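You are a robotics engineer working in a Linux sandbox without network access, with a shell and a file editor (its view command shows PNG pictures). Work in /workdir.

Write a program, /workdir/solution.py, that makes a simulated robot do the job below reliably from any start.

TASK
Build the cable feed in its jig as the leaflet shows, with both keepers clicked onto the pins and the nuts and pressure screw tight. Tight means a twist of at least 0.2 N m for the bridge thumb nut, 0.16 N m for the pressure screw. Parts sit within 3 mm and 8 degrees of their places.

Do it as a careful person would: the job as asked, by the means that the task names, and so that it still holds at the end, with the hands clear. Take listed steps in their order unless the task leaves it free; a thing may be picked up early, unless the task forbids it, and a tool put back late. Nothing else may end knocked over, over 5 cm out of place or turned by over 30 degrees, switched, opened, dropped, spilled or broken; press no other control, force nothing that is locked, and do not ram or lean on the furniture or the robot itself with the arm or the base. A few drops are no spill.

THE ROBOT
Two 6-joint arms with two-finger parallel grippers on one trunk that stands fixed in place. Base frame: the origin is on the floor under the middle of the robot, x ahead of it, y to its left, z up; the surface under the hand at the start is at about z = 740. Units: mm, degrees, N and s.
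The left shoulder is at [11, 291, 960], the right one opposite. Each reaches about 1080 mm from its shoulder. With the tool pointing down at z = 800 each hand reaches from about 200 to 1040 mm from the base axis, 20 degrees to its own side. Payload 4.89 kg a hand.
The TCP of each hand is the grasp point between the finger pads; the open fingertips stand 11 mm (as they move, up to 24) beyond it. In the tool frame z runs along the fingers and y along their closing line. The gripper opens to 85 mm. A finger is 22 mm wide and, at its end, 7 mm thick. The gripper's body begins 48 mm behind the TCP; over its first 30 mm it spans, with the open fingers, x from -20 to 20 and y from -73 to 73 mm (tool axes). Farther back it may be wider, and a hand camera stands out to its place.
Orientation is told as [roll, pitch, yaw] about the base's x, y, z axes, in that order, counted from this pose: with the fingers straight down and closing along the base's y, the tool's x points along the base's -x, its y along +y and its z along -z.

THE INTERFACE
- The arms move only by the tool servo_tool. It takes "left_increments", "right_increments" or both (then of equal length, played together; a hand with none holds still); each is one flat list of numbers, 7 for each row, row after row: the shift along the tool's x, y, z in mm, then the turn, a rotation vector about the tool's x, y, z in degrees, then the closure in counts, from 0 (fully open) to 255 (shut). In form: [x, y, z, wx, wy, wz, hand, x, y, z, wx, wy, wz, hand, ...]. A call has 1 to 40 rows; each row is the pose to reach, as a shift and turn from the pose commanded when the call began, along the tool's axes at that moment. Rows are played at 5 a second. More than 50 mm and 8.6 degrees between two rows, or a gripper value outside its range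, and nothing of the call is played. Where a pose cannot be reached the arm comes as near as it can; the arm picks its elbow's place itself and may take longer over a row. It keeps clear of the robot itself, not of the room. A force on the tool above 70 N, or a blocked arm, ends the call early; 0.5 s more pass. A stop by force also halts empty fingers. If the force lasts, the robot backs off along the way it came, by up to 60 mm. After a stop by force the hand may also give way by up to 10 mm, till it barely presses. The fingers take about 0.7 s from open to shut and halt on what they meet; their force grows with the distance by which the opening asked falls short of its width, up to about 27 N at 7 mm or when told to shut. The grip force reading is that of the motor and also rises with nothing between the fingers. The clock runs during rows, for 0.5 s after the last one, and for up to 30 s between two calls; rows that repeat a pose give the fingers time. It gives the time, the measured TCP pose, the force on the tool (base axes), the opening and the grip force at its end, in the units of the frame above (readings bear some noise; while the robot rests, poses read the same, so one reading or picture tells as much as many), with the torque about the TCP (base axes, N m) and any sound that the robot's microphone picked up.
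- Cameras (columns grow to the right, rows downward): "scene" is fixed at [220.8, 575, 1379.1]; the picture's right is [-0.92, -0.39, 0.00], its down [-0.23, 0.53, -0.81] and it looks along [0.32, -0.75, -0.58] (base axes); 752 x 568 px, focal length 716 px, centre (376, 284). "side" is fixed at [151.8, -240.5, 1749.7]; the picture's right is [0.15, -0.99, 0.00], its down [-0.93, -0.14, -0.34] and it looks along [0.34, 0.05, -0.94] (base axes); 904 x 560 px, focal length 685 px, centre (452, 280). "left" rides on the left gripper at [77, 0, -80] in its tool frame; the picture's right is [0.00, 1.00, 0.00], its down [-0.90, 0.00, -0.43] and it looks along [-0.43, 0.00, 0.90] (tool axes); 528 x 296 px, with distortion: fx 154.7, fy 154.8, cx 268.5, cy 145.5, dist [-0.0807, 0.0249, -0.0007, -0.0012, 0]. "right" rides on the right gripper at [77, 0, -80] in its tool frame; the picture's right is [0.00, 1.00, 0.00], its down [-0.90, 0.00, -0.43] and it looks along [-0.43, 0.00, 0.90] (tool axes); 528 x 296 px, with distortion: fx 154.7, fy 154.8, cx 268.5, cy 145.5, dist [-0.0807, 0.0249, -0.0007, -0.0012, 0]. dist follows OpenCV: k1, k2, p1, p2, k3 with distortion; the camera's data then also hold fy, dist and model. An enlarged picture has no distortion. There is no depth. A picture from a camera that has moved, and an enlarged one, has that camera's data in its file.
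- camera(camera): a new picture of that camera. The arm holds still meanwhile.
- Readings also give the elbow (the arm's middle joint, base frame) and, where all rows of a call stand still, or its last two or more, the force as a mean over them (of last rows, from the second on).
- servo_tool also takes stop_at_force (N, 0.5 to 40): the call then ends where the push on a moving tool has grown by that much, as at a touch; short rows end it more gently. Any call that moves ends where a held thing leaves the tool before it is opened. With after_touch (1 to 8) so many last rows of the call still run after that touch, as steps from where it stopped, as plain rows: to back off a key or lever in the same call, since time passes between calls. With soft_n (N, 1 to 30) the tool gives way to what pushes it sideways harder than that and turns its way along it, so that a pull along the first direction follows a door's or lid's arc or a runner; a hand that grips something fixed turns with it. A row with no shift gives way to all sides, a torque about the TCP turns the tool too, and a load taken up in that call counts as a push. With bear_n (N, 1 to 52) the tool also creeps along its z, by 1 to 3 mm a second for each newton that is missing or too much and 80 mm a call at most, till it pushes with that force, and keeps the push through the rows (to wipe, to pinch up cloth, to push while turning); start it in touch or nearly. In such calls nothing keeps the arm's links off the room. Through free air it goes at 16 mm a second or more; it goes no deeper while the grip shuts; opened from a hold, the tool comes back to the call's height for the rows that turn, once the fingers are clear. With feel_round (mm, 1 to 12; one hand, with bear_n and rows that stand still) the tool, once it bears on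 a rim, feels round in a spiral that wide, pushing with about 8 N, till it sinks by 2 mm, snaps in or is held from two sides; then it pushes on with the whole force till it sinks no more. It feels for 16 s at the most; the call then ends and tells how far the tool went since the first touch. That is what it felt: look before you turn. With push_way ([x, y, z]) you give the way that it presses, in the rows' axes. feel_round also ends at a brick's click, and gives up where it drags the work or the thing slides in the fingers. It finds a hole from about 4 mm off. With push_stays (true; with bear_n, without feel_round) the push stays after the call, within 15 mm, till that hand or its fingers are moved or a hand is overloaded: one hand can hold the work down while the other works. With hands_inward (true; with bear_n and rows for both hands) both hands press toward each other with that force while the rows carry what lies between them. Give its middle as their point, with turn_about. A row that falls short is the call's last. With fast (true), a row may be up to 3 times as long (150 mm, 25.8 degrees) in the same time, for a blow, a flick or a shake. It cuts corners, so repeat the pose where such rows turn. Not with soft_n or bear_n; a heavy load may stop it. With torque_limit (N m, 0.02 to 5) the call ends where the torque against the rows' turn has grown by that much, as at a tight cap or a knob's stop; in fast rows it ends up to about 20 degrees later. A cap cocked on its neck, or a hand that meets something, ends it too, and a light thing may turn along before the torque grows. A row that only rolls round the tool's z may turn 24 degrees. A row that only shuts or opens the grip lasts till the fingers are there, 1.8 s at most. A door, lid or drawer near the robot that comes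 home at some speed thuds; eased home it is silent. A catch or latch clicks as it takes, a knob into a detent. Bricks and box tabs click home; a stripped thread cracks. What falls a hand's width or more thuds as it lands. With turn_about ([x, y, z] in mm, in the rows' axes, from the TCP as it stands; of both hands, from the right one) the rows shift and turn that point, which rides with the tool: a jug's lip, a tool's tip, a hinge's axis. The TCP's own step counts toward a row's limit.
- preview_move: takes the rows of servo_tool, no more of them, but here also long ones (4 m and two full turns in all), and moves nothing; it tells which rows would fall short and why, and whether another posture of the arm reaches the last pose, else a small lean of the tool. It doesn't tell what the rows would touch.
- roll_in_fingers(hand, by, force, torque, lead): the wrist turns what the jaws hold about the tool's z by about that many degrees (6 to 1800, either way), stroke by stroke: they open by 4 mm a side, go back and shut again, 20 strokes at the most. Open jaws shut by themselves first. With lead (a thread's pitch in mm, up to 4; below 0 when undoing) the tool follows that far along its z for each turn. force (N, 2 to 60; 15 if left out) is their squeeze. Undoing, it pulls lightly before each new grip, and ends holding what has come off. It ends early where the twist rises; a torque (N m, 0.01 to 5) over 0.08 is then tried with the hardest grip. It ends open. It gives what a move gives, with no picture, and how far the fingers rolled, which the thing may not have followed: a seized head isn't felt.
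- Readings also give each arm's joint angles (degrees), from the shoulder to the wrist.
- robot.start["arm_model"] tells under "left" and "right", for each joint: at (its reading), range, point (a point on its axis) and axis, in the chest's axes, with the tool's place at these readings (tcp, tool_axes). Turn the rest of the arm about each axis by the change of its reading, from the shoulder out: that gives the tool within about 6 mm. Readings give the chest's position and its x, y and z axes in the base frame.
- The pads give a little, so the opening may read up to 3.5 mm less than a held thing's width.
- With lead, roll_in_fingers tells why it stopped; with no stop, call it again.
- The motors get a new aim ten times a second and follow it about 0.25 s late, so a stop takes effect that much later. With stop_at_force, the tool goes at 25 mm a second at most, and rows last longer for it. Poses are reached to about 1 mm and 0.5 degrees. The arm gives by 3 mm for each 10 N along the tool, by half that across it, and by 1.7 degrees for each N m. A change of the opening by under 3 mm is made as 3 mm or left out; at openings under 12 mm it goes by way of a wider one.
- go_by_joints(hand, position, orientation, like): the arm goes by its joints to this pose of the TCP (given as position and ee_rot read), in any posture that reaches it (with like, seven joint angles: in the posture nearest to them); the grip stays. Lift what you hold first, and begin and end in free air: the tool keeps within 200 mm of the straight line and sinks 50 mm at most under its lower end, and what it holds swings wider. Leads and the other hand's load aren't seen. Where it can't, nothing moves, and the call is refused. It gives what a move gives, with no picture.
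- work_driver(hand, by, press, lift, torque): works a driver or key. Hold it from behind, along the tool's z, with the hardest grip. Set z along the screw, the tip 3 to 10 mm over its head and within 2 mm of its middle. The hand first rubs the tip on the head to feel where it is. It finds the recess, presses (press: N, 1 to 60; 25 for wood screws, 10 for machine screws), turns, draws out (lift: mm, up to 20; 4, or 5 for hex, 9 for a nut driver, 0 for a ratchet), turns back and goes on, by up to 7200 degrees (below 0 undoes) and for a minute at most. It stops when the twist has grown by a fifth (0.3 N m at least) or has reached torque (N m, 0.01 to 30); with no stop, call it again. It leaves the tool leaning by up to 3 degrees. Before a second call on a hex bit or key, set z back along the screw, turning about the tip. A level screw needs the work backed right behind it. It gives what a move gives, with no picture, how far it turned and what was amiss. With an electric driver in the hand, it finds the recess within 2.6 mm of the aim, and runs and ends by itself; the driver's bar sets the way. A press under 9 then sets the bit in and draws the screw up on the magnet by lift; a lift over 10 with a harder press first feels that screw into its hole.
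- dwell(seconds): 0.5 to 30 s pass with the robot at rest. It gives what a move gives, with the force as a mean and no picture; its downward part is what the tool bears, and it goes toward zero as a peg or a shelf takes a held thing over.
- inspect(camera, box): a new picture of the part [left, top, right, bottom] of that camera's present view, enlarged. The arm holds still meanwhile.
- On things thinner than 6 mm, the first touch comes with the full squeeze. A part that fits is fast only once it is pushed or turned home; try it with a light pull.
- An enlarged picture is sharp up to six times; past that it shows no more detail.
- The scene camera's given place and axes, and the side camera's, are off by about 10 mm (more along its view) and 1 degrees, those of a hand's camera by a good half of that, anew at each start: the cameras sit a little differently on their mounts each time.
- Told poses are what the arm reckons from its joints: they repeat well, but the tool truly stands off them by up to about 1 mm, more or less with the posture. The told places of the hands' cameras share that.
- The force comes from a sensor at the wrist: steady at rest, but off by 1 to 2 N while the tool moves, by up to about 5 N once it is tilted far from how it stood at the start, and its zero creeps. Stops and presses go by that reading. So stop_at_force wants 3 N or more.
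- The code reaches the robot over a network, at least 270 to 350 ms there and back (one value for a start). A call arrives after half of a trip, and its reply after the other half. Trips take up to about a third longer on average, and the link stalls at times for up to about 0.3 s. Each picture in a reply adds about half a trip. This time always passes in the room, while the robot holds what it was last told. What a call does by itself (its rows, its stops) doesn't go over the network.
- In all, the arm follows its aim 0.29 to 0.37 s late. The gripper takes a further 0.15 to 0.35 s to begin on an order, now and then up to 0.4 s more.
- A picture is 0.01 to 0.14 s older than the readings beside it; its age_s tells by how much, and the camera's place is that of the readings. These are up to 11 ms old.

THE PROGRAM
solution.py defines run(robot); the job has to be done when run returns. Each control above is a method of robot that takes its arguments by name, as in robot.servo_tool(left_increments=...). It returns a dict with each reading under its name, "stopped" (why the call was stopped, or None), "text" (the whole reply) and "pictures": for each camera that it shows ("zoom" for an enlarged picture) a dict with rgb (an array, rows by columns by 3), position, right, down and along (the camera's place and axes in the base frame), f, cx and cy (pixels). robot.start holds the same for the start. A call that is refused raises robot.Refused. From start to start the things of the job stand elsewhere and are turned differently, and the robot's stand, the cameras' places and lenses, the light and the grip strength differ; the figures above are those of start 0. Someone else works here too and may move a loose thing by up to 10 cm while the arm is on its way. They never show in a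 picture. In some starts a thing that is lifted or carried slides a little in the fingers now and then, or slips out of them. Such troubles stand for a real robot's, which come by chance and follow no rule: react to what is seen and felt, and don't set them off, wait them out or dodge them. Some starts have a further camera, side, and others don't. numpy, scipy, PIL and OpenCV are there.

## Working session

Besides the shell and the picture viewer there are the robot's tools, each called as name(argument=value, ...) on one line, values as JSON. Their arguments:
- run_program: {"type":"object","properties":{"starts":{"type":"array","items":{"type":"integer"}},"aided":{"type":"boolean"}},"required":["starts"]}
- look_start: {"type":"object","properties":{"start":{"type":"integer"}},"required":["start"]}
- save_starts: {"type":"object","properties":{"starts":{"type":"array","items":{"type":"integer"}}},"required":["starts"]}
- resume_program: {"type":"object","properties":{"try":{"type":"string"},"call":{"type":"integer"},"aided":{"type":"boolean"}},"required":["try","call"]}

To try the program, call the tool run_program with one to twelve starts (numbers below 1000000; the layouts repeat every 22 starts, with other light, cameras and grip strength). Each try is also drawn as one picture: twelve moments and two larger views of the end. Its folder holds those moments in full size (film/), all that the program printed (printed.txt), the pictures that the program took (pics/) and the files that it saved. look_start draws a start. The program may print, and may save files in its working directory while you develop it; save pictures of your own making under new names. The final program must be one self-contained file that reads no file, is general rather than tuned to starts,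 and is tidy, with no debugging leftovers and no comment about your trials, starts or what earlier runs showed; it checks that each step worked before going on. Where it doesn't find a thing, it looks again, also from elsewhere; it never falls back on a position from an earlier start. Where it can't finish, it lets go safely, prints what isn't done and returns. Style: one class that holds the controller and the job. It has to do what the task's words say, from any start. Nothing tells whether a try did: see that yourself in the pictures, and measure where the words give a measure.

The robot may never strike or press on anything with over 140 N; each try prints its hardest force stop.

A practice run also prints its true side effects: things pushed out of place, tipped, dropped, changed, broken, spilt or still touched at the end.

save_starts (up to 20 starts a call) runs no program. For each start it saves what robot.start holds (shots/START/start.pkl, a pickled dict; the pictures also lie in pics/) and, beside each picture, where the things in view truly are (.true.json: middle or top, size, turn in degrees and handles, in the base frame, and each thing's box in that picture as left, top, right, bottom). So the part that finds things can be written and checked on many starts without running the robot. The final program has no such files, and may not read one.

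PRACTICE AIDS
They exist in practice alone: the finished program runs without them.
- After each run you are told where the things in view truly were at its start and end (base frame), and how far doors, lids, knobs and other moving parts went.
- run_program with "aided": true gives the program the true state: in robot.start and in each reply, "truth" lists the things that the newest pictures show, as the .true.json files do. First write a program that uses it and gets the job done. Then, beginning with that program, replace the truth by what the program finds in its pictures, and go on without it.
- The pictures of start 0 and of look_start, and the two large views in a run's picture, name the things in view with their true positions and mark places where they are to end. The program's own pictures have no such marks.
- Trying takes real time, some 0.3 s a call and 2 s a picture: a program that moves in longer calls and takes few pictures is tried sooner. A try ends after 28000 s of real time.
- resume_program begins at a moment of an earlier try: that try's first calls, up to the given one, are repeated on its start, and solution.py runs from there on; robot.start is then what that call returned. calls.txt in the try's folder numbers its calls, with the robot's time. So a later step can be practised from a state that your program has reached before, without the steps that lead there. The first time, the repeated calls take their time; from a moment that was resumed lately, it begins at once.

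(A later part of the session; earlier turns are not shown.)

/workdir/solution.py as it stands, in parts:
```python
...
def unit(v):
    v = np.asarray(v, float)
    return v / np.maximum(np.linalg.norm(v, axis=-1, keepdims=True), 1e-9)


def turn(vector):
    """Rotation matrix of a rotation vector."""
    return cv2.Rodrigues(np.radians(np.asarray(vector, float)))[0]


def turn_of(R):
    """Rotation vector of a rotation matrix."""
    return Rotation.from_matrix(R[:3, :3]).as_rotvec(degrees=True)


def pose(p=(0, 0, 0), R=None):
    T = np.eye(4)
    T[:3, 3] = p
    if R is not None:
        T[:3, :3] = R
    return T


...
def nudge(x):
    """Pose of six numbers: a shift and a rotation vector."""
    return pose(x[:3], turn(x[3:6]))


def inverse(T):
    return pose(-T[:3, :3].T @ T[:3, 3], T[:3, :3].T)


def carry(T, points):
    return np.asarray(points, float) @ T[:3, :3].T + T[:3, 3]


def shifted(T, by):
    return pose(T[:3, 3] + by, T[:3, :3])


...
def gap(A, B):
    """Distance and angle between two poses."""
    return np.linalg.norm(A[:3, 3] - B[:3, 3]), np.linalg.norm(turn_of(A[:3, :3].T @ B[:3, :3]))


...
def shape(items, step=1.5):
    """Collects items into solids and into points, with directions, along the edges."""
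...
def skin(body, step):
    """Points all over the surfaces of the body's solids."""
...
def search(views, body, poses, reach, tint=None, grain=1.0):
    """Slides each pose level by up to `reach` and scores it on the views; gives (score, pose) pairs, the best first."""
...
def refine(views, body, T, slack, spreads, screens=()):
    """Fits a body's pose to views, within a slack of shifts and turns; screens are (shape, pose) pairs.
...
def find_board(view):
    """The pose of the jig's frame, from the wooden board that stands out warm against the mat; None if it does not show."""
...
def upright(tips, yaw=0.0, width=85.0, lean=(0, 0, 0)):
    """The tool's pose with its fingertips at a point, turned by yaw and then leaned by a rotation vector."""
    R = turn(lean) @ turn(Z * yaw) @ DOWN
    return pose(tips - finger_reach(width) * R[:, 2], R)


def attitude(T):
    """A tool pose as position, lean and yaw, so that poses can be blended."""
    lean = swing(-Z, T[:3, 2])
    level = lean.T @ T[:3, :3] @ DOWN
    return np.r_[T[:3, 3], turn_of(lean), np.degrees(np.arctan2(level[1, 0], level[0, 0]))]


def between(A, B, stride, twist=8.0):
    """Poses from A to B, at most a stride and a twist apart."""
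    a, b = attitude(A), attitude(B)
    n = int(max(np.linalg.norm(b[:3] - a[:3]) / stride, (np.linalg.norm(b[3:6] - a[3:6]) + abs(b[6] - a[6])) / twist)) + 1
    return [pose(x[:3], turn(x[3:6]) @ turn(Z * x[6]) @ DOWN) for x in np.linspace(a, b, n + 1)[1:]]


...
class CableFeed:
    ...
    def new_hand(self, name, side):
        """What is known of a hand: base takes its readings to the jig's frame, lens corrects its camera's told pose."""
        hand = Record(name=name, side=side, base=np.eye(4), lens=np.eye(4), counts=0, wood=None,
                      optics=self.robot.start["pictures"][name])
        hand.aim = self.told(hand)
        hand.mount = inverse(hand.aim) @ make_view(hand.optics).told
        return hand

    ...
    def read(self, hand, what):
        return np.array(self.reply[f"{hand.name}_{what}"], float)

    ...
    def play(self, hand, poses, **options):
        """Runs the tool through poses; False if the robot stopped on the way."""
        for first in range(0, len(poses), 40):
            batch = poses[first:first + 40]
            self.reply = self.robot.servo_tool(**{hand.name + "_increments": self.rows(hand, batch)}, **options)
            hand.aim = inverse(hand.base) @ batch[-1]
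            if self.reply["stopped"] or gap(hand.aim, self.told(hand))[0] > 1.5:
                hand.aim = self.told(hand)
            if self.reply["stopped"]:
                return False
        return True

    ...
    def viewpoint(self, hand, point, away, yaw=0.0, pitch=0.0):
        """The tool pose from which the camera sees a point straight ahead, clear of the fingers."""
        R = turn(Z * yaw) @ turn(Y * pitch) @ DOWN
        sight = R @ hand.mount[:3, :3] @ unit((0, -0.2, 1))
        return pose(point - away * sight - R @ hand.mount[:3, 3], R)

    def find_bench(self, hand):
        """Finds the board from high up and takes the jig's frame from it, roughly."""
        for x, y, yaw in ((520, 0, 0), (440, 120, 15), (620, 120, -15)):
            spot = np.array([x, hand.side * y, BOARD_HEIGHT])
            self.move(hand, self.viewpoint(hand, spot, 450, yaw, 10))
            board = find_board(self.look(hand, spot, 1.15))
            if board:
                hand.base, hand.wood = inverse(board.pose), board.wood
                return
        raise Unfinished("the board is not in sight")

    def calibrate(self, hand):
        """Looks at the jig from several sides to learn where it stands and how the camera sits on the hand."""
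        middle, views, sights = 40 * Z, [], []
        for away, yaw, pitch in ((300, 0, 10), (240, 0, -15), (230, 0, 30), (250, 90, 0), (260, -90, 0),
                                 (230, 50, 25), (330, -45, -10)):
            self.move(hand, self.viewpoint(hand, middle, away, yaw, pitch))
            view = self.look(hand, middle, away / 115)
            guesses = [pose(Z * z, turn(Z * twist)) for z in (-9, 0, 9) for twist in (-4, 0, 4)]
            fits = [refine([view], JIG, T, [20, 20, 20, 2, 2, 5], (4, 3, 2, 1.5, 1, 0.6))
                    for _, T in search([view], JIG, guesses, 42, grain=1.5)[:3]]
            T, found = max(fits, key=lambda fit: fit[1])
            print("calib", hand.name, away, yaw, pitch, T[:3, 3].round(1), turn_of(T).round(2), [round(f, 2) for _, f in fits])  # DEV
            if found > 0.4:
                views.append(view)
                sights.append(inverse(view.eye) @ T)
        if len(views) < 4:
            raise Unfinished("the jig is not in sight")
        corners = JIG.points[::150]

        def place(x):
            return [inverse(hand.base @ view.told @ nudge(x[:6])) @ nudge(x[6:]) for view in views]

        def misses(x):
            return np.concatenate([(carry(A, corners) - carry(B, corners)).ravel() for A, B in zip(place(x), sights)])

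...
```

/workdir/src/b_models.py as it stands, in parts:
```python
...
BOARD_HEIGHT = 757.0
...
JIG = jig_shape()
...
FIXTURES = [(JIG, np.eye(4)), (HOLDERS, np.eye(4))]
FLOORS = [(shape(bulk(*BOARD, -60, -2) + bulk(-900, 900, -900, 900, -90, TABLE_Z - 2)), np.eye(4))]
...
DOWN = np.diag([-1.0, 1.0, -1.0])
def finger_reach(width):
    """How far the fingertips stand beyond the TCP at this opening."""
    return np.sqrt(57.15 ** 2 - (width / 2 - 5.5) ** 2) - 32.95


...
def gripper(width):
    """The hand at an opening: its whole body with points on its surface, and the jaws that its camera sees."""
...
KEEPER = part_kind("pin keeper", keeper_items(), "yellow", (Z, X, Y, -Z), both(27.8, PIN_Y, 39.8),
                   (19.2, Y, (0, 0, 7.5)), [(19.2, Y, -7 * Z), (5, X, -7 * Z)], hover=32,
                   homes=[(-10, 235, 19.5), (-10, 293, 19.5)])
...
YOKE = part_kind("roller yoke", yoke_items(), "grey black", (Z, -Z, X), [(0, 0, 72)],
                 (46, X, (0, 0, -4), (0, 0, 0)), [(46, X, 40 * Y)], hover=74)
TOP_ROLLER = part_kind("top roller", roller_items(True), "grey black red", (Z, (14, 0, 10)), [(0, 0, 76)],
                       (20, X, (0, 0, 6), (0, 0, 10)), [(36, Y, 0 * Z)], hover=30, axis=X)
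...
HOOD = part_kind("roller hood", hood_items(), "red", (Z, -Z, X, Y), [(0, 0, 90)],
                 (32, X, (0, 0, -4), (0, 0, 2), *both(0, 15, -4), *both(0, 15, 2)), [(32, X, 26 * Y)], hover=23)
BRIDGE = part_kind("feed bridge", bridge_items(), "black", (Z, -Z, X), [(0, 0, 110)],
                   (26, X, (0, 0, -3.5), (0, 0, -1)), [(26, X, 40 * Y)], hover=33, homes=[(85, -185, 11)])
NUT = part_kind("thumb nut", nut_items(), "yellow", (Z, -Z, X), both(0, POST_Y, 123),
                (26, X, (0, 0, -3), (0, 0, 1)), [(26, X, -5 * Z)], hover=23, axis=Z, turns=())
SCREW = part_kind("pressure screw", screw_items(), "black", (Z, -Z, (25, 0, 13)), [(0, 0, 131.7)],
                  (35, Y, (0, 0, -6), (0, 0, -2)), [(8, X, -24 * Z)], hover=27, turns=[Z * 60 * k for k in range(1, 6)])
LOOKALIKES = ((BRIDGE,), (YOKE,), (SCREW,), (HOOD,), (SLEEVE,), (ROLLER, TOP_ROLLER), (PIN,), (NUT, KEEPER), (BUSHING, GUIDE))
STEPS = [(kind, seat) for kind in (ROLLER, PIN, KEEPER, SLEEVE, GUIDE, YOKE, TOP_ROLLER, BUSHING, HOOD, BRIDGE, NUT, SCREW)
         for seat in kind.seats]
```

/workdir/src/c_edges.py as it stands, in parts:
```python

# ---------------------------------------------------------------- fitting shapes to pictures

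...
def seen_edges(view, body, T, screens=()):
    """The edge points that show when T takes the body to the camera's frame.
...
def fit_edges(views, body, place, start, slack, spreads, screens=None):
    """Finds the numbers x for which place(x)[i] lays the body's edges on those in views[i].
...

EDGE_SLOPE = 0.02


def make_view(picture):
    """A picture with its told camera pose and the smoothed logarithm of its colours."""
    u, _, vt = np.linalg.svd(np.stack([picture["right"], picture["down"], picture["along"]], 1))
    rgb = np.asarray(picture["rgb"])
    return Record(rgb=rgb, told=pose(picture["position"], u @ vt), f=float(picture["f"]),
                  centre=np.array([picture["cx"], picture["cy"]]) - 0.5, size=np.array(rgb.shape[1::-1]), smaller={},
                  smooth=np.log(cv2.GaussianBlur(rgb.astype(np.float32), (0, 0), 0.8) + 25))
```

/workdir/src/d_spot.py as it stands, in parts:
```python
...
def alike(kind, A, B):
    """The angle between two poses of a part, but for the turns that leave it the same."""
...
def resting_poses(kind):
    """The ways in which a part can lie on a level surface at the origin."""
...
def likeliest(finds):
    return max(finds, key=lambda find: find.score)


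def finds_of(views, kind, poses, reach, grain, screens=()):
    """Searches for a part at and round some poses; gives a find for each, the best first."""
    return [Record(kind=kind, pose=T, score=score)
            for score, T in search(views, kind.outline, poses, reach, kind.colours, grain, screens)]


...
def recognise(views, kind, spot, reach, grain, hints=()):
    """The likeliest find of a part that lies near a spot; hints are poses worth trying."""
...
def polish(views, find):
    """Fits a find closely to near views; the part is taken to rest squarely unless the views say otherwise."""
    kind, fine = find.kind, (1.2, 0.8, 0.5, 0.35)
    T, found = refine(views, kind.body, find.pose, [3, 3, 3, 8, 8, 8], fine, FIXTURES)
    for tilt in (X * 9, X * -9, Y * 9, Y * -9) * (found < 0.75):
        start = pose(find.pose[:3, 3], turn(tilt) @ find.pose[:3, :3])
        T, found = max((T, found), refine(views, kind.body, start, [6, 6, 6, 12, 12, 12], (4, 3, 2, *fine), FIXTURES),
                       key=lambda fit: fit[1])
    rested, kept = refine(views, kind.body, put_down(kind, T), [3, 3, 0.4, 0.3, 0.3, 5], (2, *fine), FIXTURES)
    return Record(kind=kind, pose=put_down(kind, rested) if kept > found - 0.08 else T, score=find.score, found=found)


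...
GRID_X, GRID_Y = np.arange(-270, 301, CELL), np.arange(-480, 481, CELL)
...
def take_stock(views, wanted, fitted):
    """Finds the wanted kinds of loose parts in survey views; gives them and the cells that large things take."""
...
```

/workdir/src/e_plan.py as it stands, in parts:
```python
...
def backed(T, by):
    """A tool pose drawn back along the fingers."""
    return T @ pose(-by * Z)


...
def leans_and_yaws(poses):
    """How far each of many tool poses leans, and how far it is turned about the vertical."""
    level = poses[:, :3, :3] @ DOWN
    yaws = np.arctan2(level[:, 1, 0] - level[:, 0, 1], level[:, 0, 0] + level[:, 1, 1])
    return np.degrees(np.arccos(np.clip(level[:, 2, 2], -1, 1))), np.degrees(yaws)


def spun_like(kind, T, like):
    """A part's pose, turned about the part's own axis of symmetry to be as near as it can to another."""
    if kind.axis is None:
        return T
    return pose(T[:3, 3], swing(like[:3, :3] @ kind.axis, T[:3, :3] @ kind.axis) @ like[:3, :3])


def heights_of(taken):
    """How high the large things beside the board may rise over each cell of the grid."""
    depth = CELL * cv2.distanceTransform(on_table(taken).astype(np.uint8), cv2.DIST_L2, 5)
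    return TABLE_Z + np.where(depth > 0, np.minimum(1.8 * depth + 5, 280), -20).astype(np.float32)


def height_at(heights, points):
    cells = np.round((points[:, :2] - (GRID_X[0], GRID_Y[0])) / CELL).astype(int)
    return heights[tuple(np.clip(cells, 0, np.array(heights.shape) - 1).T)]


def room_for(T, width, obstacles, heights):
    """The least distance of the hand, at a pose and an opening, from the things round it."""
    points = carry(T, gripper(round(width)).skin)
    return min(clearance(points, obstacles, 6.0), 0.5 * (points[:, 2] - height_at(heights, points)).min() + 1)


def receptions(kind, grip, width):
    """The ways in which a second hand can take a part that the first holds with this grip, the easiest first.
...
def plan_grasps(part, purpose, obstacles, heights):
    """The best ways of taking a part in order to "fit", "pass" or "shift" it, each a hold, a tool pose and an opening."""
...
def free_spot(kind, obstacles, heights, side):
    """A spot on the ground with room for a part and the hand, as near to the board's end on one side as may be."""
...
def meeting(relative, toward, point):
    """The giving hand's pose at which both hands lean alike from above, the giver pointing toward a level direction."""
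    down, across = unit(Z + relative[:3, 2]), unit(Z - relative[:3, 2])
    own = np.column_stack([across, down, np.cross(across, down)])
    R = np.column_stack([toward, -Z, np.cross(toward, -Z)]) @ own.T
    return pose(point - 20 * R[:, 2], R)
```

```bash
cd /workdir && cat > src/f_class.py <<'EOF'


def counts_for(width):
    return int(np.clip(round((85.2 - width) * 3), 0, 255))


def placed(parts):
    return [(part.kind.body, part.pose) for part in parts]


class CableFeed:
    """Builds the cable feed with two arms and their cameras. A step that goes wrong raises RuntimeError."""

    def __init__(self, robot):
        self.robot = robot
        self.reply = robot.start
        self.left, self.right = self.hands = [self.new_hand("left", 1), self.new_hand("right", -1)]
        self.loose, self.fitted = [], []
        self.heights = heights_of(np.zeros((len(GRID_X), len(GRID_Y))))

    def new_hand(self, name, side):
        """What is known of a hand: base takes its readings to the jig's frame, lens corrects its camera's told pose."""
        hand = Record(name=name, side=side, base=np.eye(4), lens=np.eye(4), counts=0, wood=None, load=None,
                      parked=False, settled=3, optics=self.robot.start["pictures"][name])
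        hand.aim = self.told(hand)
        hand.mount = inverse(hand.aim) @ make_view(hand.optics).told
        return hand

    # ------------------------------------------------------------ readings and motion

    def read(self, hand, what):
        return np.array(self.reply[f"{hand.name}_{what}"], float)

    def told(self, hand):
        return pose(self.read(hand, "position"),
                    Rotation.from_euler("xyz", self.read(hand, "ee_rot"), degrees=True).as_matrix() @ DOWN)

    def tool(self, hand):
        return hand.base @ self.told(hand)

    def aimed(self, hand):
        return hand.base @ hand.aim

    def width(self, hand):
        return float(self.read(hand, "width"))

    def other(self, hand):
        return self.left if hand is self.right else self.right

    def rows(self, hand, poses):
        back = inverse(self.aimed(hand))
        return {hand.name + "_increments": [float(n) for T in poses for n in (*(back @ T)[:3, 3], *turn_of(back @ T), hand.counts)]}

    def lose_track(self, hand):
        hand.aim, hand.settled = self.told(hand), 0

    def track(self, hand):
        """In free air, draws the pose that the hand is thought to aim at toward the one that it reads."""
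        error = inverse(hand.aim) @ self.told(hand)
        if np.linalg.norm(error[:3, 3]) > 1.5:
            hand.settled = 0
        hand.settled = min(hand.settled + 1, 4)
        hand.aim = hand.aim @ nudge(np.r_[error[:3, 3], turn_of(error)] / hand.settled)

    def play(self, hand, poses, **options):
        """Runs the tool through poses; False if the robot stopped on the way."""
        hand.parked = False
        for first in range(0, len(poses), 40):
            batch = poses[first:first + 40]
            self.reply = self.robot.servo_tool(**self.rows(hand, batch), **options)
            hand.aim = inverse(hand.base) @ batch[-1]
            self.trace(hand, options)  # DEV
            if self.reply["stopped"]:
                self.lose_track(hand)
                return False
        return True

    def move(self, hand, goal, stride=35, **options):
        return self.play(hand, between(self.aimed(hand), goal, stride), **options)

    def glide(self, hand, poses):
        """Runs through poses in free air, where nothing should stop the hand or take its load."""
        arrived = self.play(hand, poses)
        self.check_load(hand)
        if not arrived or gap(self.tool(hand), poses[-1])[0] > 8:
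            self.lose_track(hand)
            raise RuntimeError(f"the {hand.name} hand was held up")
        self.track(hand)

    def route(self, hand, start, goal):
        """Poses from start to goal by way of a height at which the hand and its load pass over everything."""
        points = gripper(round(self.width(hand))).skin[::5]
        if hand.load:
            points = np.vstack([points, carry(hand.load.grip, hand.load.kind.body.skin[::5])])

        def raised(T):
            there = carry(T, points)
            return shifted(T, Z * max(0, (np.maximum(TRAVEL_Z, height_at(self.heights, there) + 20) - there[:, 2]).max()))

        over = [raised(T) for T in between(raised(start), raised(goal), 32, 7)]
        rise = between(start, raised(start), 25) if gap(start, raised(start))[0] > 0 else []
        fall = between(over[-1], goal, 18) if gap(goal, over[-1])[0] > 0 else []
        return rise + rise[-1:] + over + over[-1:] + fall

    def travel(self, hand, goal):
        self.glide(hand, self.route(hand, self.aimed(hand), goal))

    def reaches(self, hand, poses):
        picks = sorted({*np.linspace(0, len(poses) - 1, 14).astype(int)})
        text = self.robot.preview_move(**self.rows(hand, [poses[i] for i in picks]))["text"]
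        print("preview", text.replace("\n", " | ")[:400]) if "hand would fall short" in text else 0  # DEV
        return "hand would fall short" not in text

    def set_jaws(self, hand, width):
        hand.counts = counts_for(width)
        self.play(hand, [self.aimed(hand)] * 2)

    def park(self, hand):
        if not hand.parked:
            self.travel(hand, upright((-100, hand.side * 430, 300)))
            hand.parked = True

    # ------------------------------------------------------------ looking

    def look(self, hand, point, span):
        """An enlarged picture from the hand's camera that takes in about `span` mm round a point."""
        optics = hand.optics
        ahead = carry(inverse(self.tool(hand) @ hand.mount @ hand.lens), point)
        slope = ahead[:2] / max(ahead[2], 1)
        square = slope @ slope
        bend = 1 + optics["dist"][0] * square + optics["dist"][1] * square ** 2
        size = np.array(optics["rgb"].shape[1::-1])
        half = size / 2 / np.clip(size[1] * max(ahead[2], 1) / (optics["f"] * span), 1, 6)
        middle = np.clip((optics["cx"], optics["cy"]) + optics["f"] * bend * slope, half, size - half)
        box = [int(round(n)) for n in (*(middle - half), *(middle + half))]
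        view = make_view(self.robot.inspect(camera=hand.name, box=box)["pictures"]["zoom"])
        view.eye, view.wood, view.point = hand.base @ view.told @ hand.lens, hand.wood, np.array(point, float)
        view.hand = gripper(round(self.width(hand))).jaws, self.tool(hand)
        return view

    def viewpoint(self, hand, point, away, yaw=0.0, pitch=0.0):
        """The tool pose from which the camera sees a point straight ahead, clear of the fingers."""
        R = turn(Z * yaw) @ turn(Y * pitch) @ DOWN
        sight = R @ hand.mount[:3, :3] @ unit((0, -0.2, 1))
        return pose(point - away * sight - R @ hand.mount[:3, 3], R)

    def find_bench(self, hand):
        """Finds the board from high up and takes the jig's frame from it, roughly."""
        for x, y, yaw in ((520, 0, 0), (440, 120, 15), (620, 120, -15)):
            spot = np.array([x, hand.side * y, BOARD_HEIGHT])
            self.move(hand, self.viewpoint(hand, spot, 450, yaw, 10))
            board = find_board(self.look(hand, spot, 740))
            if board:
                hand.base, hand.wood = inverse(board.pose), board.wood
                return
        raise RuntimeError("the board is not in sight")

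    def calibrate(self, hand):
        """Looks at the jig from several sides to learn where it stands and how the camera sits on the hand."""
        middle, views, sights = 40 * Z, [], []
        for away, yaw, pitch in ((300, 0, 10), (240, 0, -15), (230, 0, 30), (250, 90, 0), (260, -90, 0),
                                 (230, 50, 25), (330, -45, -10)):
            self.move(hand, self.viewpoint(hand, middle, away, yaw, pitch))
            view = self.look(hand, middle, 216)
            guesses = [pose(Z * z, turn(Z * twist)) for z in (-9, 0, 9) for twist in (-4, 0, 4)]
            fits = [refine([view], JIG, T, [20, 20, 20, 2, 2, 5], (4, 3, 2, 1.5, 1, 0.6))
                    for _, T in search([view], JIG, guesses, 42, grain=1.5)[:3]]
            T, found = max(fits, key=lambda fit: fit[1])
            if found > 0.4:
                views.append(view)
                sights.append(inverse(view.eye) @ T)
        if len(views) < 4:
            raise RuntimeError("the jig is not in sight")
        corners = JIG.points[::150]

        def place(x):
            return [inverse(hand.base @ view.told @ nudge(x[:6])) @ nudge(x[6:]) for view in views]

        def misses(x):
            return np.concatenate([(carry(A, corners) - carry(B, corners)).ravel() for A, B in zip(place(x), sights)])

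        x = least_squares(misses, np.zeros(12), loss="soft_l1").x
        hiding = [[(view.hand[0], inverse(view.eye) @ view.hand[1])] for view in views]
        x, found, _ = fit_edges(views, JIG, place, x, [15, 15, 15, 2, 2, 2, 50, 50, 20, 0.2, 0.2, 9], (1.5, 1, 0.7, 0.5), hiding)
        hand.lens, hand.base = nudge(x[:6]), inverse(nudge(x[6:])) @ hand.base
        print("calib", hand.name, len(views), x[:6], round(found, 2), "jig at", inverse(hand.base)[:3, 3], turn_of(inverse(hand.base)))  # DEV

    # ------------------------------------------------------------ finding the parts

    def survey(self, round_=0):
        """Looks the bench over for all the parts that are not fitted yet, from other places in each round."""
        views = []
        for hand in sorted(self.hands, key=lambda hand: hand.parked):
            self.park(self.other(hand))
            hand.counts = 0
            for x, y in ((-100, 90), (-100, 290), (80, 290), (80, 90)):
                spot = np.array([x, hand.side * y, 0.0])
                start = spot + (-45 * (round_ % 2), hand.side * 55 * (round_ % 3), 0)
                self.travel(hand, self.viewpoint(hand, start, 340 + 30 * round_, 0, 5))
                views.append(self.look(hand, start + Y * hand.side * (20 if y < 200 else -20), 340 + 70 * round_))
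        self.loose, taken = take_stock(views, [kind for kind, _ in STEPS[len(self.fitted):]], self.fitted)
        self.heights = heights_of(taken)
        print("survey", round_, [(p.kind.name.split()[1], p.pose[:3, 3].round().astype(int).tolist(), round(p.pose[2, 2], 1), round(p.score, 2)) for p in self.loose])  # DEV

    def examine(self, hand, part):
        """Looks at a part closely from two sides; gives what lies there, or None."""
        spot, views = part.pose[:3, 3], []
        self.park(self.other(hand))
        for offset in ((0, -90, 0), (-50, 90, 0)):
            self.travel(hand, shifted(self.viewpoint(hand, spot, 270), offset))
            views.append(self.look(hand, spot, 60 + 1.9 * part.kind.radius))
        group = next(group for group in LOOKALIKES if any(kind is part.kind for kind in group))
        find = likeliest(recognise(views, kind, spot[:2], 9, 0.6, [part.pose] * (kind is part.kind)) for kind in group)
        find = polish(views, find)
        print("examine", part.kind.name, "->", find.kind.name, find.pose[:3, 3], find.pose[2, :3], round(find.score, 2), round(find.found, 2))  # DEV
        return find if find.score > 0.62 and find.found > 0.45 else None

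    def locate(self, kind):
        """A loose part of a kind, closely looked at, and the hand on its side."""
        for round_ in range(4):
            for part in [part for part in self.loose if part.kind is kind]:
                hand = self.left if part.pose[1, 3] > 0 else self.right
                find = self.examine(hand, part)
                self.loose = [other for other in self.loose if other is not part] + [find] * (find is not None)
                if find and find.kind is kind:
                    return hand, find
            if round_ < 3:
                self.survey(round_)
        raise RuntimeError(f"no {kind.name} is in sight")

    # ------------------------------------------------------------ taking the parts

    def obstacles(self, but=None):
        return FIXTURES + placed(part for part in self.loose + self.fitted if part is not but)

    def check_load(self, hand):
        if hand.load and self.width(hand) < max(hand.load.width - 4.5, 1.2):
            name, hand.load = hand.load.kind.name, None
            raise RuntimeError(f"the {name} slipped out of the fingers")

    def clasp(self, hand, kind, hold, grip):
        """Shuts the fingers on a part and makes sure that they have it."""
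        self.set_jaws(hand, 0)
        print("clasp", kind.name, hold.width, self.width(hand))  # DEV
        if not max(hold.width - 4, 1.2) < self.width(hand) < hold.width + 2.5:
            self.set_jaws(hand, hold.width + 12)
            self.move(hand, backed(self.aimed(hand), STAND_OFF), 10)
            raise RuntimeError(f"the fingers missed the {kind.name}")
        hand.load = Record(kind=kind, grip=grip, width=hold.width)

    def reach_for(self, hand, kind, goal):
        if not self.move(hand, goal, 5, stop_at_force=7):
            self.move(hand, backed(goal, STAND_OFF), 10)
            raise RuntimeError(f"something was in the way to the {kind.name}")

    def grasp(self, hand, part, plan):
        """Takes a loose part as planned, after a last look from just over it."""
        kind, hand.counts = part.kind, counts_for(plan.opening)
        self.travel(hand, backed(plan.tool, STAND_OFF))
        view, screens = self.look(hand, part.pose[:3, 3], 35 + 1.8 * kind.radius), self.obstacles(part)
        seen = finds_of([view], kind, [part.pose], 5, 0.45, [view.hand, *screens])[0]
        T, found = refine([view], kind.body, seen.pose, [2, 2, 0.3, 0.4, 0.4, 3], FINE, screens)
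        print("last look", round(seen.score, 2), round(found, 2), T[:3, 3] - part.pose[:3, 3], turn_of(T @ inverse(part.pose)))  # DEV
        self.sketch(view, (kind.body, T))  # DEV
        if found < 0.4:
            raise RuntimeError(f"the {kind.name} is no longer where it was")
        grip = inverse(plan.tool) @ part.pose
        goal = spun_like(kind, T, part.pose) @ inverse(grip)
        self.move(hand, backed(goal, STAND_OFF - 10))
        self.reach_for(hand, kind, goal)
        self.clasp(hand, kind, plan.hold, grip)
        self.loose = [other for other in self.loose if other is not part]
        self.glide(hand, between(goal, shifted(goal, 24 * Z), 8))

    def sight_load(self, hand):
        """Measures with the hand's own camera how its part sits in the fingers."""
        load, tool = hand.load, self.tool(hand)
        kind, expected, pads = load.kind, tool @ load.grip, pose((finger_reach(load.width) - 6) * Z)
        view = self.look(hand, expected[:3, 3], 28 + 1.6 * kind.radius)
        slides = [spun_like(kind, tool @ pads @ nudge((x, 0, z, 0, tilt, 0)) @ inverse(pads) @ load.grip, expected)
                  for x in (-4, -2, 0, 2, 4) for z in (-2, 0, 2, 4, 6) for tilt in (-12, -6, 0, 6, 12)]
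        starts = [expected] + [find.pose for find in finds_of([view], kind, slides, 0, 0.4, [view.hand])[:2]]
        fits = [refine([view], kind.body, T, [1.5, 0.3, 1.2, 0.7, 5, 0.7], FINE, axes=tool[:3, :3]) for T in starts]
        T, found = max([(fits[0][0], fits[0][1] + 0.03), *fits[1:]], key=lambda fit: fit[1])
        grip = inverse(tool) @ spun_like(kind, T, expected)
        print("in hand", [round(f, 2) for _, f in fits], grip[:3, 3] - load.grip[:3, 3], turn_of(grip @ inverse(load.grip)))  # DEV
        self.sketch(view, (kind.body, T))  # DEV
        load.grip = grip

    def hand_over(self, giver):
        """Passes the part to the other hand, which takes it the way it is to be fitted."""
        taker, kind = self.other(giver), giver.load.kind
        self.sight_load(giver)
        point = np.array([-110, giver.side * 60, 240.0])
        for (hold, relative), heading in itertools.product(
                itertools.islice(receptions(kind, giver.load.grip, giver.load.width), 4), (0, 25, -25, 50, -50)):
            offer = meeting(relative, turn(Z * heading) @ (Y * -giver.side), point)
            wait = backed(offer @ relative, STAND_OFF)
            if (max(abs(attitude(T)[6]) for T in (offer, wait)) < 125
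                    and self.reaches(giver, self.route(giver, self.aimed(giver), offer))
                    and self.reaches(taker, self.route(taker, self.aimed(taker), wait) + [offer @ relative])):
                break
        else:
            raise RuntimeError(f"the {kind.name} cannot be passed on")
        print("meeting", heading, attitude(offer), attitude(wait))  # DEV
        self.travel(giver, offer)
        taker.counts = counts_for(hold.width + 10)
        self.travel(taker, backed(wait, 70))
        self.glide(taker, between(backed(wait, 70), wait, 15))
        self.check_load(giver)
        expected, fingers = self.tool(giver) @ giver.load.grip, (gripper(round(giver.load.width)).jaws, self.tool(giver))
        view = self.look(taker, expected[:3, 3], 40 + 1.8 * kind.radius)
        T, found = refine([view], kind.body, expected, [1.5, 1.5, 1.5, 1, 1, 1], (2.5, 1.8, *FINE), [fingers])
        print("offered", round(found, 2), T[:3, 3] - expected[:3, 3], turn_of(T @ inverse(expected)))  # DEV
        self.sketch(view, (kind.body, T))  # DEV
        grip = inverse(relative) @ giver.load.grip
        goal = (T if found > 0.4 else expected) @ inverse(grip)
        self.move(taker, backed(goal, STAND_OFF - 10))
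        self.reach_for(taker, kind, goal)
        self.clasp(taker, kind, hold, grip)
        width, giver.load = giver.load.width, None
        self.set_jaws(giver, width + 9)
        self.glide(giver, between(offer, backed(offer, 40), 10) + between(backed(offer, 40), backed(offer, 120), 30))
        self.park(giver)
        self.check_load(taker)
        return taker

    def set_down(self, hand):
        """Lays the hand's part on a free spot, as it rests most readily, and lets go of it."""
        load, kind = hand.load, hand.load.kind
        spot = free_spot(kind, self.obstacles(), self.heights, hand.side)
        poses = np.array([shifted(T @ twin, spot) for T in resting_poses(kind) for twin in kind.twins[::1 if kind.axis is None else 2]])
        leans, yaws = leans_and_yaws(poses @ inverse(load.grip))
        askew = np.array([alike(kind, T, np.eye(4)) for T in poses])
        for T in poses[np.argsort(leans + askew / 10 + 100 * (np.abs(yaws) > 105))][:200]:
            if room_for(T @ inverse(load.grip), load.width + 9, self.obstacles() + FLOORS, self.heights) > 1.5:
                break
        goal = T @ inverse(load.grip)
        self.travel(hand, shifted(goal, 12 * Z))
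        self.move(hand, shifted(goal, -3 * Z), 1.5, stop_at_force=4)
        self.loose.append(Record(kind=kind, pose=T))
        self.let_go(hand)

    def let_go(self, hand):
        width, hand.load = hand.load.width, None
        self.set_jaws(hand, width + 9)
        self.glide(hand, between(self.aimed(hand), backed(self.aimed(hand), 30), 10))

    def take(self, kind):
        """Gets a part of a kind into a hand, held the way it is to be fitted; gives that hand."""
        for _ in range(3):
            hand, part = self.locate(kind)
            for purpose in ("fit", "pass", "shift"):
                plans = plan_grasps(part, purpose, self.obstacles(part) + FLOORS, self.heights)[:6]
                plan = next((plan for plan in plans if self.reaches(
                    hand, self.route(hand, self.aimed(hand), backed(plan.tool, STAND_OFF)) + [plan.tool])), None)
                if plan:
                    break
            else:
                raise RuntimeError(f"the {kind.name} cannot be got at")
            print("plan", purpose, round(plan.cost, 1), plan.opening, attitude(plan.tool))  # DEV
            self.grasp(hand, part, plan)
            if purpose != "shift":
                return hand if purpose == "fit" else self.hand_over(hand)
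            self.set_down(hand)
        raise RuntimeError(f"the {kind.name} cannot be taken the right way")

    # ------------------------------------------------------------ fitting the parts

    def best_twin(self, hand, seat):
        """Of the poses that are the same to the part in its seat, the one that suits the hand best."""
        load, kind = hand.load, hand.load.kind
        tools = seat @ kind.twins @ inverse(load.grip)
        leans, yaws = leans_and_yaws(tools)
        costs = leans / 8 + np.abs(yaws) / 60 + 0.5 * tools[:, 1, 0] * np.sign(seat[1, 3]) + 100 * (np.abs(yaws) > 115)
        rooms = {i: room_for(shifted(tools[i], -kind.way * kind.drop), load.width + 9, self.obstacles(), self.heights)
                 for i in np.argsort(costs)[:8]}
        best = min(rooms, key=lambda i: costs[i] - min(rooms[i], 2))
        print("twin", attitude(tools[best]), "room", round(rooms[best], 1))  # DEV
        return kind.twins[best]

    def sight_seat(self, hand, kind, seat):
        """Looks at the jig, and at the part that carries the seat; gives the seat as this hand finds it."""
        held = [(kind.body, self.tool(hand) @ hand.load.grip)]
        view = self.look(hand, (*seat[:2, 3] / 2, max(seat[2, 3], 45)), 135)
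        T, found = refine([view], JIG, np.eye(4), [1.2, 1.2, 0.3, 0.1, 0.1, 0.3], FINE, held + placed(self.fitted))
        print("jig seen", round(found, 2), T[:3, 3], turn_of(T))  # DEV
        T = T if found > 0.4 else np.eye(4)
        self.sketch(view, (JIG, T), screens=held + placed(self.fitted))  # DEV
        for part in self.fitted:
            if part.kind is CARRIERS.get(kind.name):
                screens = held + FIXTURES + placed(other for other in self.fitted if other is not part)
                own, found = refine([view], part.kind.body, T @ part.pose, [1.5, 1.5, 0.3, 0.3, 0.3, 1.5], FINE, screens)
                print("carrier seen", round(found, 2), own[:3, 3], turn_of(own))  # DEV
                self.sketch(view, (part.kind.body, own), screens=screens)  # DEV
                T = own @ inverse(part.kind.seats[0]) if found > 0.4 else T
        return T @ seat

    def line_up(self, hand, seat):
        """Brings the part before its seat and measures both; gives the tool pose that would seat it."""
        load, kind = hand.load, hand.load.kind
        twin = self.best_twin(hand, seat)
        self.travel(hand, shifted(seat @ twin @ inverse(load.grip), -kind.way * (kind.hover + 6)))
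        self.sight_load(hand)
        return self.sight_seat(hand, kind, seat) @ twin @ inverse(load.grip)

    def shortfall(self, hand, goal):
        return float((goal[:3, 3] - self.tool(hand)[:3, 3]) @ hand.load.kind.way)

    def insert(self, hand, goal, force):
        """Slides the part to where it is let go, feeling round wherever it is caught."""
        kind = hand.load.kind
        end = shifted(goal, kind.way * (-kind.drop or 2))
        self.glide(hand, between(self.aimed(hand), shifted(goal, -kind.way * (kind.hover - 3)), 4))
        for _ in range(3):
            self.move(hand, end, 2, stop_at_force=force)
            self.check_load(hand)
            print("insert", self.tool(hand)[:3, 3] - goal[:3, 3], turn_of(self.tool(hand) @ inverse(goal)))  # DEV
            if self.shortfall(hand, goal) < kind.drop + 1.5:
                return
            way = self.aimed(hand)[:3, :3].T @ kind.way
            self.play(hand, [self.aimed(hand)] * 3, bear_n=force + 2, feel_round=3, push_way=[float(n) for n in way])
            self.lose_track(hand)
            print("felt", self.tool(hand)[:3, 3] - goal[:3, 3], self.reply["text"][:300])  # DEV
            if self.shortfall(hand, goal) < kind.drop + 1.5:
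                return
            end = shifted(self.aimed(hand), kind.way * self.shortfall(hand, end))
        raise RuntimeError(f"the {kind.name} does not go in")

    def screw_on(self, hand, goal):
        """Sets a nut or the screw on its thread and turns it till it is tight."""
        kind = hand.load.kind
        self.glide(hand, between(self.aimed(hand), shifted(goal, Z * (kind.hover - 3)), 4))
        self.move(hand, goal, 1.2, stop_at_force=4)
        print("set on", self.tool(hand)[:3, 3] - goal[:3, 3])  # DEV
        for _ in range(6):
            self.reply = self.robot.roll_in_fingers(hand=hand.name, by=1800, lead=PITCH, torque=TIGHT[kind.name])
            self.lose_track(hand)
            print("rolled", self.tool(hand)[:3, 3] - goal[:3, 3], attitude(self.tool(hand))[6], self.width(hand), self.reply["stopped"], "|", self.reply["text"])  # DEV
            if self.reply["stopped"]:
                break

    def check_seat(self, hand, kind, seat):
        """Looks at a fitted part from two sides; gives where it sits."""
        views = []
        for offset in ((30, -70, 0), (-30, 70, 0)):
            self.travel(hand, shifted(self.viewpoint(hand, seat[:3, 3], 290 - 0.85 * seat[2, 3]), offset))
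            views.append(self.look(hand, seat[:3, 3], 45 + 1.6 * kind.radius))
        screens = FIXTURES + placed(self.fitted)
        T, found = refine(views, kind.body, seat, [2, 2, 2, 3, 3, 3], (2, *FINE), screens)
        score = finds_of(views, kind, [T], 0, 0.4, screens)[0].score
        print("seated", kind.name, round(found, 2), round(score, 2), T[:3, 3] - seat[:3, 3], turn_of(T))  # DEV
        for view in views: self.sketch(view, (kind.body, T), screens=screens)  # DEV
        return T

    def fit(self, kind, seat):
        hand = self.take(kind)
        goal = self.line_up(hand, seat)
        if kind is NUT or kind is SCREW:
            self.screw_on(hand, goal)
        else:
            self.insert(hand, goal, 25 if kind is KEEPER else 6)
        self.let_go(hand)
        self.check_seat(hand, kind, seat)
        self.fitted.append(Record(kind=kind, pose=seat))

    # ------------------------------------------------------------ the job

    def prepare(self):
        self.move(self.right, upright((450, -520, 1060)))
        for hand in self.hands:
            self.find_bench(hand)
            self.calibrate(hand)
            self.park(hand)
        self.survey()
EOF
python3 - <<'EOF'
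p='/workdir/src/b_models.py'; s=open(p).read()
s+='''CARRIERS = {TOP_ROLLER.name: YOKE, HOOD.name: YOKE, SCREW.name: BRIDGE}
TIGHT = {NUT.name: 0.3, SCREW.name: 0.25}
PITCH = 1.25
'''
open(p,'w').write(s)
p='/workdir/src/d_spot.py'; s=open(p).read()
s=s.replace("kind, fine = find.kind, (1.2, 0.8, 0.5, 0.35)","kind = find.kind").replace("fine","FINE").replace("reFINE","refine")
open(p,'w').write(s)
p='/workdir/src/c_edges.py'; s=open(p).read()
s=s.replace("EDGE_SLOPE = 0.02\n","EDGE_SLOPE = 0.02\nFINE = (1.2, 0.8, 0.5, 0.35)\n")
open(p,'w').write(s)
EOF
cat > dev/hook.py <<'EOF'
import pickle, time, os, base64, zlib, traceback
np.set_printoptions(suppress=True, linewidth=250, precision=2, legacy='1.25')
KIND={k.name:k for k,_ in STEPS}
def slim(v):
    d={k:x for k,x in vars(v).items() if k not in('smooth','smaller','hand')}
    d['tool']=v.hand[1]; d['width']=v.width; return d
class Counter:
    def __init__(s,r): s.r=r; s.n=0; s.start=r.start; s.Refused=r.Refused
    def __getattr__(s,k):
        f=getattr(s.r,k)
        def g(**a):
            s.n+=1; rep=f(**a)
            for l in rep.get('text','').splitlines():
                if any(w in l.lower() for w in('sound','click','thud','crack','heard')): print('  SOUND',s.n,l[:200])
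            return rep
        return g
class Dev(CableFeed):
    n=0; tag=''
    def __init__(self,robot): CableFeed.__init__(self,Counter(robot))
    def look(self,hand,point,span):
        v=CableFeed.look(self,hand,point,span); v.width=round(self.width(hand)); v.who=hand.name; v.base=hand.base; v.lens=hand.lens
        import sys; who=sys._getframe(1).f_code.co_name
        v.name=f'v{self.n:03d}_{self.tag}_{who}'; self.n+=1
        v.held=(hand.load.kind.name,hand.load.grip,hand.load.width) if hand.load else None
        v.done=[(p.kind.name,p.pose) for p in self.fitted]
        if who not in('calibrate','find_bench'): pickle.dump(slim(v),open(v.name+'.pkl','wb'))
        return v
    def trace(self,hand,options):
        r=self.reply
        if r['stopped'] or options:
            print('  call',self.robot.n,hand.name,options,'at',self.tool(hand)[:3,3],'off aim',(self.tool(hand)-self.aimed(hand))[:3,3],'F',self.read(hand,'wrist_force'),'w',self.width(hand),'|',r['stopped'])
    def sketch(self,v,*items,screens=()):
        im=v.rgb[:,:,::-1].copy(); back=inverse(v.eye); self.k=getattr(self,'k',0)+1
        for body,T in items:
            _,px,_,_=seen_edges(v,body,back@T,[(b,back@P) for b,P in [v.hand,*screens]])
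            for p in px.round().astype(int): im[p[1],p[0]]=(0,255,0)
        cv2.putText(im,v.name,(3,13),0,0.45,(0,0,255),1)
        cv2.imwrite(f's{v.name[1:]}_{self.k%10}.jpg',im,[cv2.IMWRITE_JPEG_QUALITY,93])
    def save(self):
        pack=lambda L:[{**vars(p),'kind':p.kind.name} for p in L]
        hs=[{**vars(h),'optics':{**h.optics,'rgb':None},'load':None} for h in self.hands]
        st=dict(hands=hs,loose=pack(self.loose),fitted=pack(self.fitted),heights=self.heights.astype(np.int16),calls=self.robot.n,n=self.n)
        open(f'state{len(self.fitted):02d}.txt','w').write(base64.b64encode(zlib.compress(pickle.dumps(st))).decode())
    @classmethod
    def restore(cls,robot,text):
        st=pickle.loads(zlib.decompress(base64.b64decode(text)))
        j=cls.__new__(cls); j.robot=Counter(robot); j.robot.n=st['calls']; j.n=st['n']
        j.hands=[Record(**h) for h in st['hands']]; j.left,j.right=j.hands
        for h in j.hands: h.optics['rgb']=np.zeros((296,528,3),np.uint8)
        un=lambda L:[Record(**{**p,'kind':KIND[p['kind']]}) for p in L]
        j.loose,j.fitted,j.heights=un(st['loose']),un(st['fitted']),st['heights'].astype(np.float32)
        j.reply=j.robot.dwell(seconds=0.5)
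        return j
_print=print
def print(*a): _print(*a,file=open('log.txt','a'))
EOF
cat > dev/h_job.py <<'EOF'
def run(robot):
    j=Dev.restore(robot,STATE) if STATE else Dev(robot)
    t0=time.time()
    try:
        if not STATE: j.prepare()
        for kind,seat in STEPS[len(j.fitted):UNTIL]:
            j.reply=j.robot.dwell(seconds=0.5); j.save(); j.tag=f'{len(j.fitted):02d}'
            print('=== step',len(j.fitted),kind.name,'call',j.robot.n,'clock',j.reply['clock'],'real',round(time.time()-t0))
            j.fit(kind,seat)
        j.reply=j.robot.dwell(seconds=0.5); j.save()
        print('=== end call',j.robot.n)
    except Exception:
        print(traceback.format_exc()); _print('FAILED at',len(j.fitted))
EOF
cat > build.py <<'EOF'
"""python3 build.py [dev/harness.py [UNTIL [statefile]]]  -> solution.py"""
import sys,glob,re,pickle,zlib,base64
src=''.join(open(f).read() for f in sorted(glob.glob('/workdir/src/*.py')))
if len(sys.argv)>1:
    state=open(sys.argv[3]).read() if len(sys.argv)>3 else ''
    if state: print('resume at call',pickle.loads(zlib.decompress(base64.b64decode(state)))['calls'])
    src+='\n'+open('/workdir/dev/hook.py').read()+f'\nUNTIL={sys.argv[2] if len(sys.argv)>2 else 99}\nSTATE={state!r}\n'+open(sys.argv[1]).read()
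else:
    src=''.join(l for l in src.splitlines(True) if '# DEV' not in l)
open('/workdir/solution.py','w').write(src)
EOF
python3 build.py dev/h_job.py && python3 -c "
import solution"
```

```text
(no output)
```

run_program(starts=[0,5,3])

```text
start 0: the program ran to its end; ended at 1034 s after 457 calls; force stops 0; side effects: none; picture: runs/012_start0/film.png
truly, at the start (base frame, mm): lower roller middle [658.0, 68.0, 775.0], turned 141.0 degrees; axle pin middle [574.0, 20.0, 770.0], turned -90.0 degrees; cable guide middle [620.0, 130.0, 774.0], turned -90.0 degrees; spring sleeve middle [649.0, -160.0, 784.0], turned 122.0 degrees; post bushing middle [573.0, -350.0, 769.0], turned -21.0 degrees; lower roller middle [379.0, 129.0, 758.0], turned 63.0 degrees; axle pin middle [574.0, 70.0, 770.0], turned -90.0 degrees; cable guide middle [620.0, 188.0, 774.0], turned -90.0 degrees; spring sleeve middle [566.0, -208.0, 784.0], turned 31.0 degrees; post bushing middle [733.0, -312.0, 752.0], turned 82.0 degrees; roller yoke middle [432.0, -225.0, 769.0], turned 117.0 degrees; top roller middle [661.0, -27.0, 775.0], turned -2.0 degrees; roller hood middle [458.0, -451.0, 762.0], turned -65.0 degrees; feed bridge middle [645.0, -290.0, 770.0], turned -90.0 degrees; pin keeper middle [550.0, 130.0, 776.0], turned -90.0 degrees; bridge thumb nut middle [609.0, -434.0, 765.0], turned -94.0 degrees
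truly, at the end (base frame, mm): lower roller middle [560.0, -125.0, 787.0], turned 90.0 degrees; axle pin middle [559.0, -125.0, 788.0], turned -90.0 degrees; cable guide middle [542.0, -105.0, 803.0], turned -90.0 degrees; spring sleeve middle [560.0, -47.0, 794.0], turned 127.0 degrees; post bushing middle [560.0, -47.0, 835.0], turned 11.0 degrees; lower roller middle [561.0, -84.0, 787.0], turned 90.0 degrees; axle pin middle [559.0, -84.0, 788.0], turned -90.0 degrees; cable guide middle [578.0, -105.0, 803.0], turned -90.0 degrees; spring sleeve middle [560.0, -161.0, 794.0], turned 88.0 degrees; post bushing middle [560.0, -161.0, 835.0], turned 166.0 degrees; roller yoke middle [560.0, -105.0, 833.0], turned 90.0 degrees; top roller middle [561.0, -105.0, 831.0], turned -90.0 degrees; roller hood middle [561.0, -104.0, 847.0], turned -90.0 degrees; feed bridge middle [560.0, -105.0, 870.0], turned -90.0 degrees; pin keeper middle [589.0, -125.0, 799.0], turned -90.0 degrees; bridge thumb nut middle [650.0, -389.0, 765.0], turned -99.0 degrees
FAILED at 16

start 5: the program ran to its end; ended at 44 s after 18 calls; force stops 0; side effects: none; picture: runs/012_start5/film.png
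truly, at the start (base frame, mm): lower roller middle [774.0, 116.0, 775.0], turned 42.0 degrees; axle pin middle [674.0, 170.0, 770.0], turned -90.0 degrees; cable guide middle [720.0, 280.0, 774.0], turned -90.0 degrees; spring sleeve middle [537.0, -7.0, 784.0], turned -81.0 degrees; post bushing middle [589.0, -310.0, 752.0], turned 10.0 degrees; lower roller middle [812.0, 332.0, 750.0], turned -124.0 degrees; axle pin middle [674.0, 220.0, 770.0], turned -90.0 degrees; cable guide middle [720.0, 338.0, 774.0], turned -90.0 degrees; spring sleeve middle [725.0, -13.0, 784.0], turned -167.0 degrees; post bushing middle [556.0, -272.0, 769.0], turned 179.0 degrees; roller yoke middle [541.0, -138.0, 769.0], turned 87.0 degrees; top roller middle [589.0, 55.0, 775.0], turned -101.0 degrees; roller hood middle [687.0, -320.0, 750.0], turned -31.0 degrees; feed bridge middle [745.0, -140.0, 770.0], turned -90.0 degrees; pin keeper middle [650.0, 280.0, 776.0], turned -90.0 degrees; bridge thumb nut middle [604.0, -243.0, 765.0], turned 38.0 degrees
truly, at the end (base frame, mm): lower roller middle [774.0, 116.0, 775.0], turned 42.0 degrees; axle pin middle [674.0, 170.0, 770.0], turned -90.0 degrees; cable guide middle [720.0, 280.0, 774.0], turned -90.0 degrees; spring sleeve middle [537.0, -7.0, 784.0], turned -81.0 degrees; post bushing middle [589.0, -310.0, 752.0], turned 10.0 degrees; lower roller middle [812.0, 332.0, 750.0], turned -124.0 degrees; axle pin middle [674.0, 220.0, 770.0], turned -90.0 degrees; cable guide middle [720.0, 338.0, 774.0], turned -90.0 degrees; spring sleeve middle [725.0, -13.0, 784.0], turned -167.0 degrees; post bushing middle [556.0, -272.0, 769.0], turned 179.0 degrees; roller yoke middle [541.0, -138.0, 769.0], turned 87.0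 degrees; top roller middle [589.0, 55.0, 775.0], turned -101.0 degrees; roller hood middle [687.0, -320.0, 750.0], turned -31.0 degrees; feed bridge middle [745.0, -140.0, 770.0], turned -90.0 degrees; pin keeper middle [650.0, 280.0, 776.0], turned -90.0 degrees; bridge thumb nut middle [604.0, -243.0, 765.0], turned 38.0 degrees
FAILED at 0

start 3: the program ran to its end; ended at 89 s after 35 calls; force stops 0; side effects: none; picture: runs/012_start3/film.png
truly, at the start (base frame, mm): lower roller middle [536.0, 282.0, 775.0], turned 155.0 degrees; axle pin middle [624.0, 170.0, 770.0], turned -90.0 degrees; cable guide middle [670.0, 280.0, 774.0], turned -90.0 degrees; spring sleeve middle [481.0, -205.0, 784.0], turned -150.0 degrees; post bushing middle [550.0, -135.0, 769.0], turned 28.0 degrees; lower roller middle [499.0, 119.0, 775.0], turned 118.0 degrees; axle pin middle [624.0, 220.0, 770.0], turned -90.0 degrees; cable guide middle [670.0, 338.0, 774.0], turned -90.0 degrees; spring sleeve middle [491.0, -101.0, 784.0], turned -92.0 degrees; post bushing middle [484.0, -158.0, 769.0], turned 120.0 degrees; roller yoke middle [487.0, -23.0, 769.0], turned 13.0 degrees; top roller middle [728.0, 247.0, 775.0], turned 11.0 degrees; roller hood middle [484.0, -315.0, 750.0], turned 22.0 degrees; feed bridge middle [695.0, -140.0, 770.0], turned -90.0 degrees; pin keeper middle [600.0, 280.0, 776.0], turned -90.0 degrees; bridge thumb nut middle [557.0, -232.0, 765.0], turned -62.0 degrees
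truly, at the end (base frame, mm): lower roller middle [536.0, 282.0, 775.0], turned 155.0 degrees; axle pin middle [624.0, 170.0, 770.0], turned -90.0 degrees; cable guide middle [670.0, 280.0, 774.0], turned -90.0 degrees; spring sleeve middle [481.0, -205.0, 784.0], turned -150.0 degrees; post bushing middle [550.0, -135.0, 769.0], turned 28.0 degrees; lower roller middle [499.0, 119.0, 775.0], turned 118.0 degrees; axle pin middle [624.0, 220.0, 770.0], turned -90.0 degrees; cable guide middle [670.0, 338.0, 774.0], turned -90.0 degrees; spring sleeve middle [491.0, -101.0, 784.0], turned -92.0 degrees; post bushing middle [484.0, -158.0, 769.0], turned 120.0 degrees; roller yoke middle [487.0, -23.0, 769.0], turned 13.0 degrees; top roller middle [728.0, 247.0, 775.0], turned 11.0 degrees; roller hood middle [484.0, -315.0, 750.0], turned 22.0 degrees; feed bridge middle [695.0, -140.0, 770.0], turned -90.0 degrees; pin keeper middle [600.0, 280.0, 776.0], turned -90.0 degrees; bridge thumb nut middle [557.0, -232.0, 765.0], turned -62.0 degrees
FAILED at 0
```

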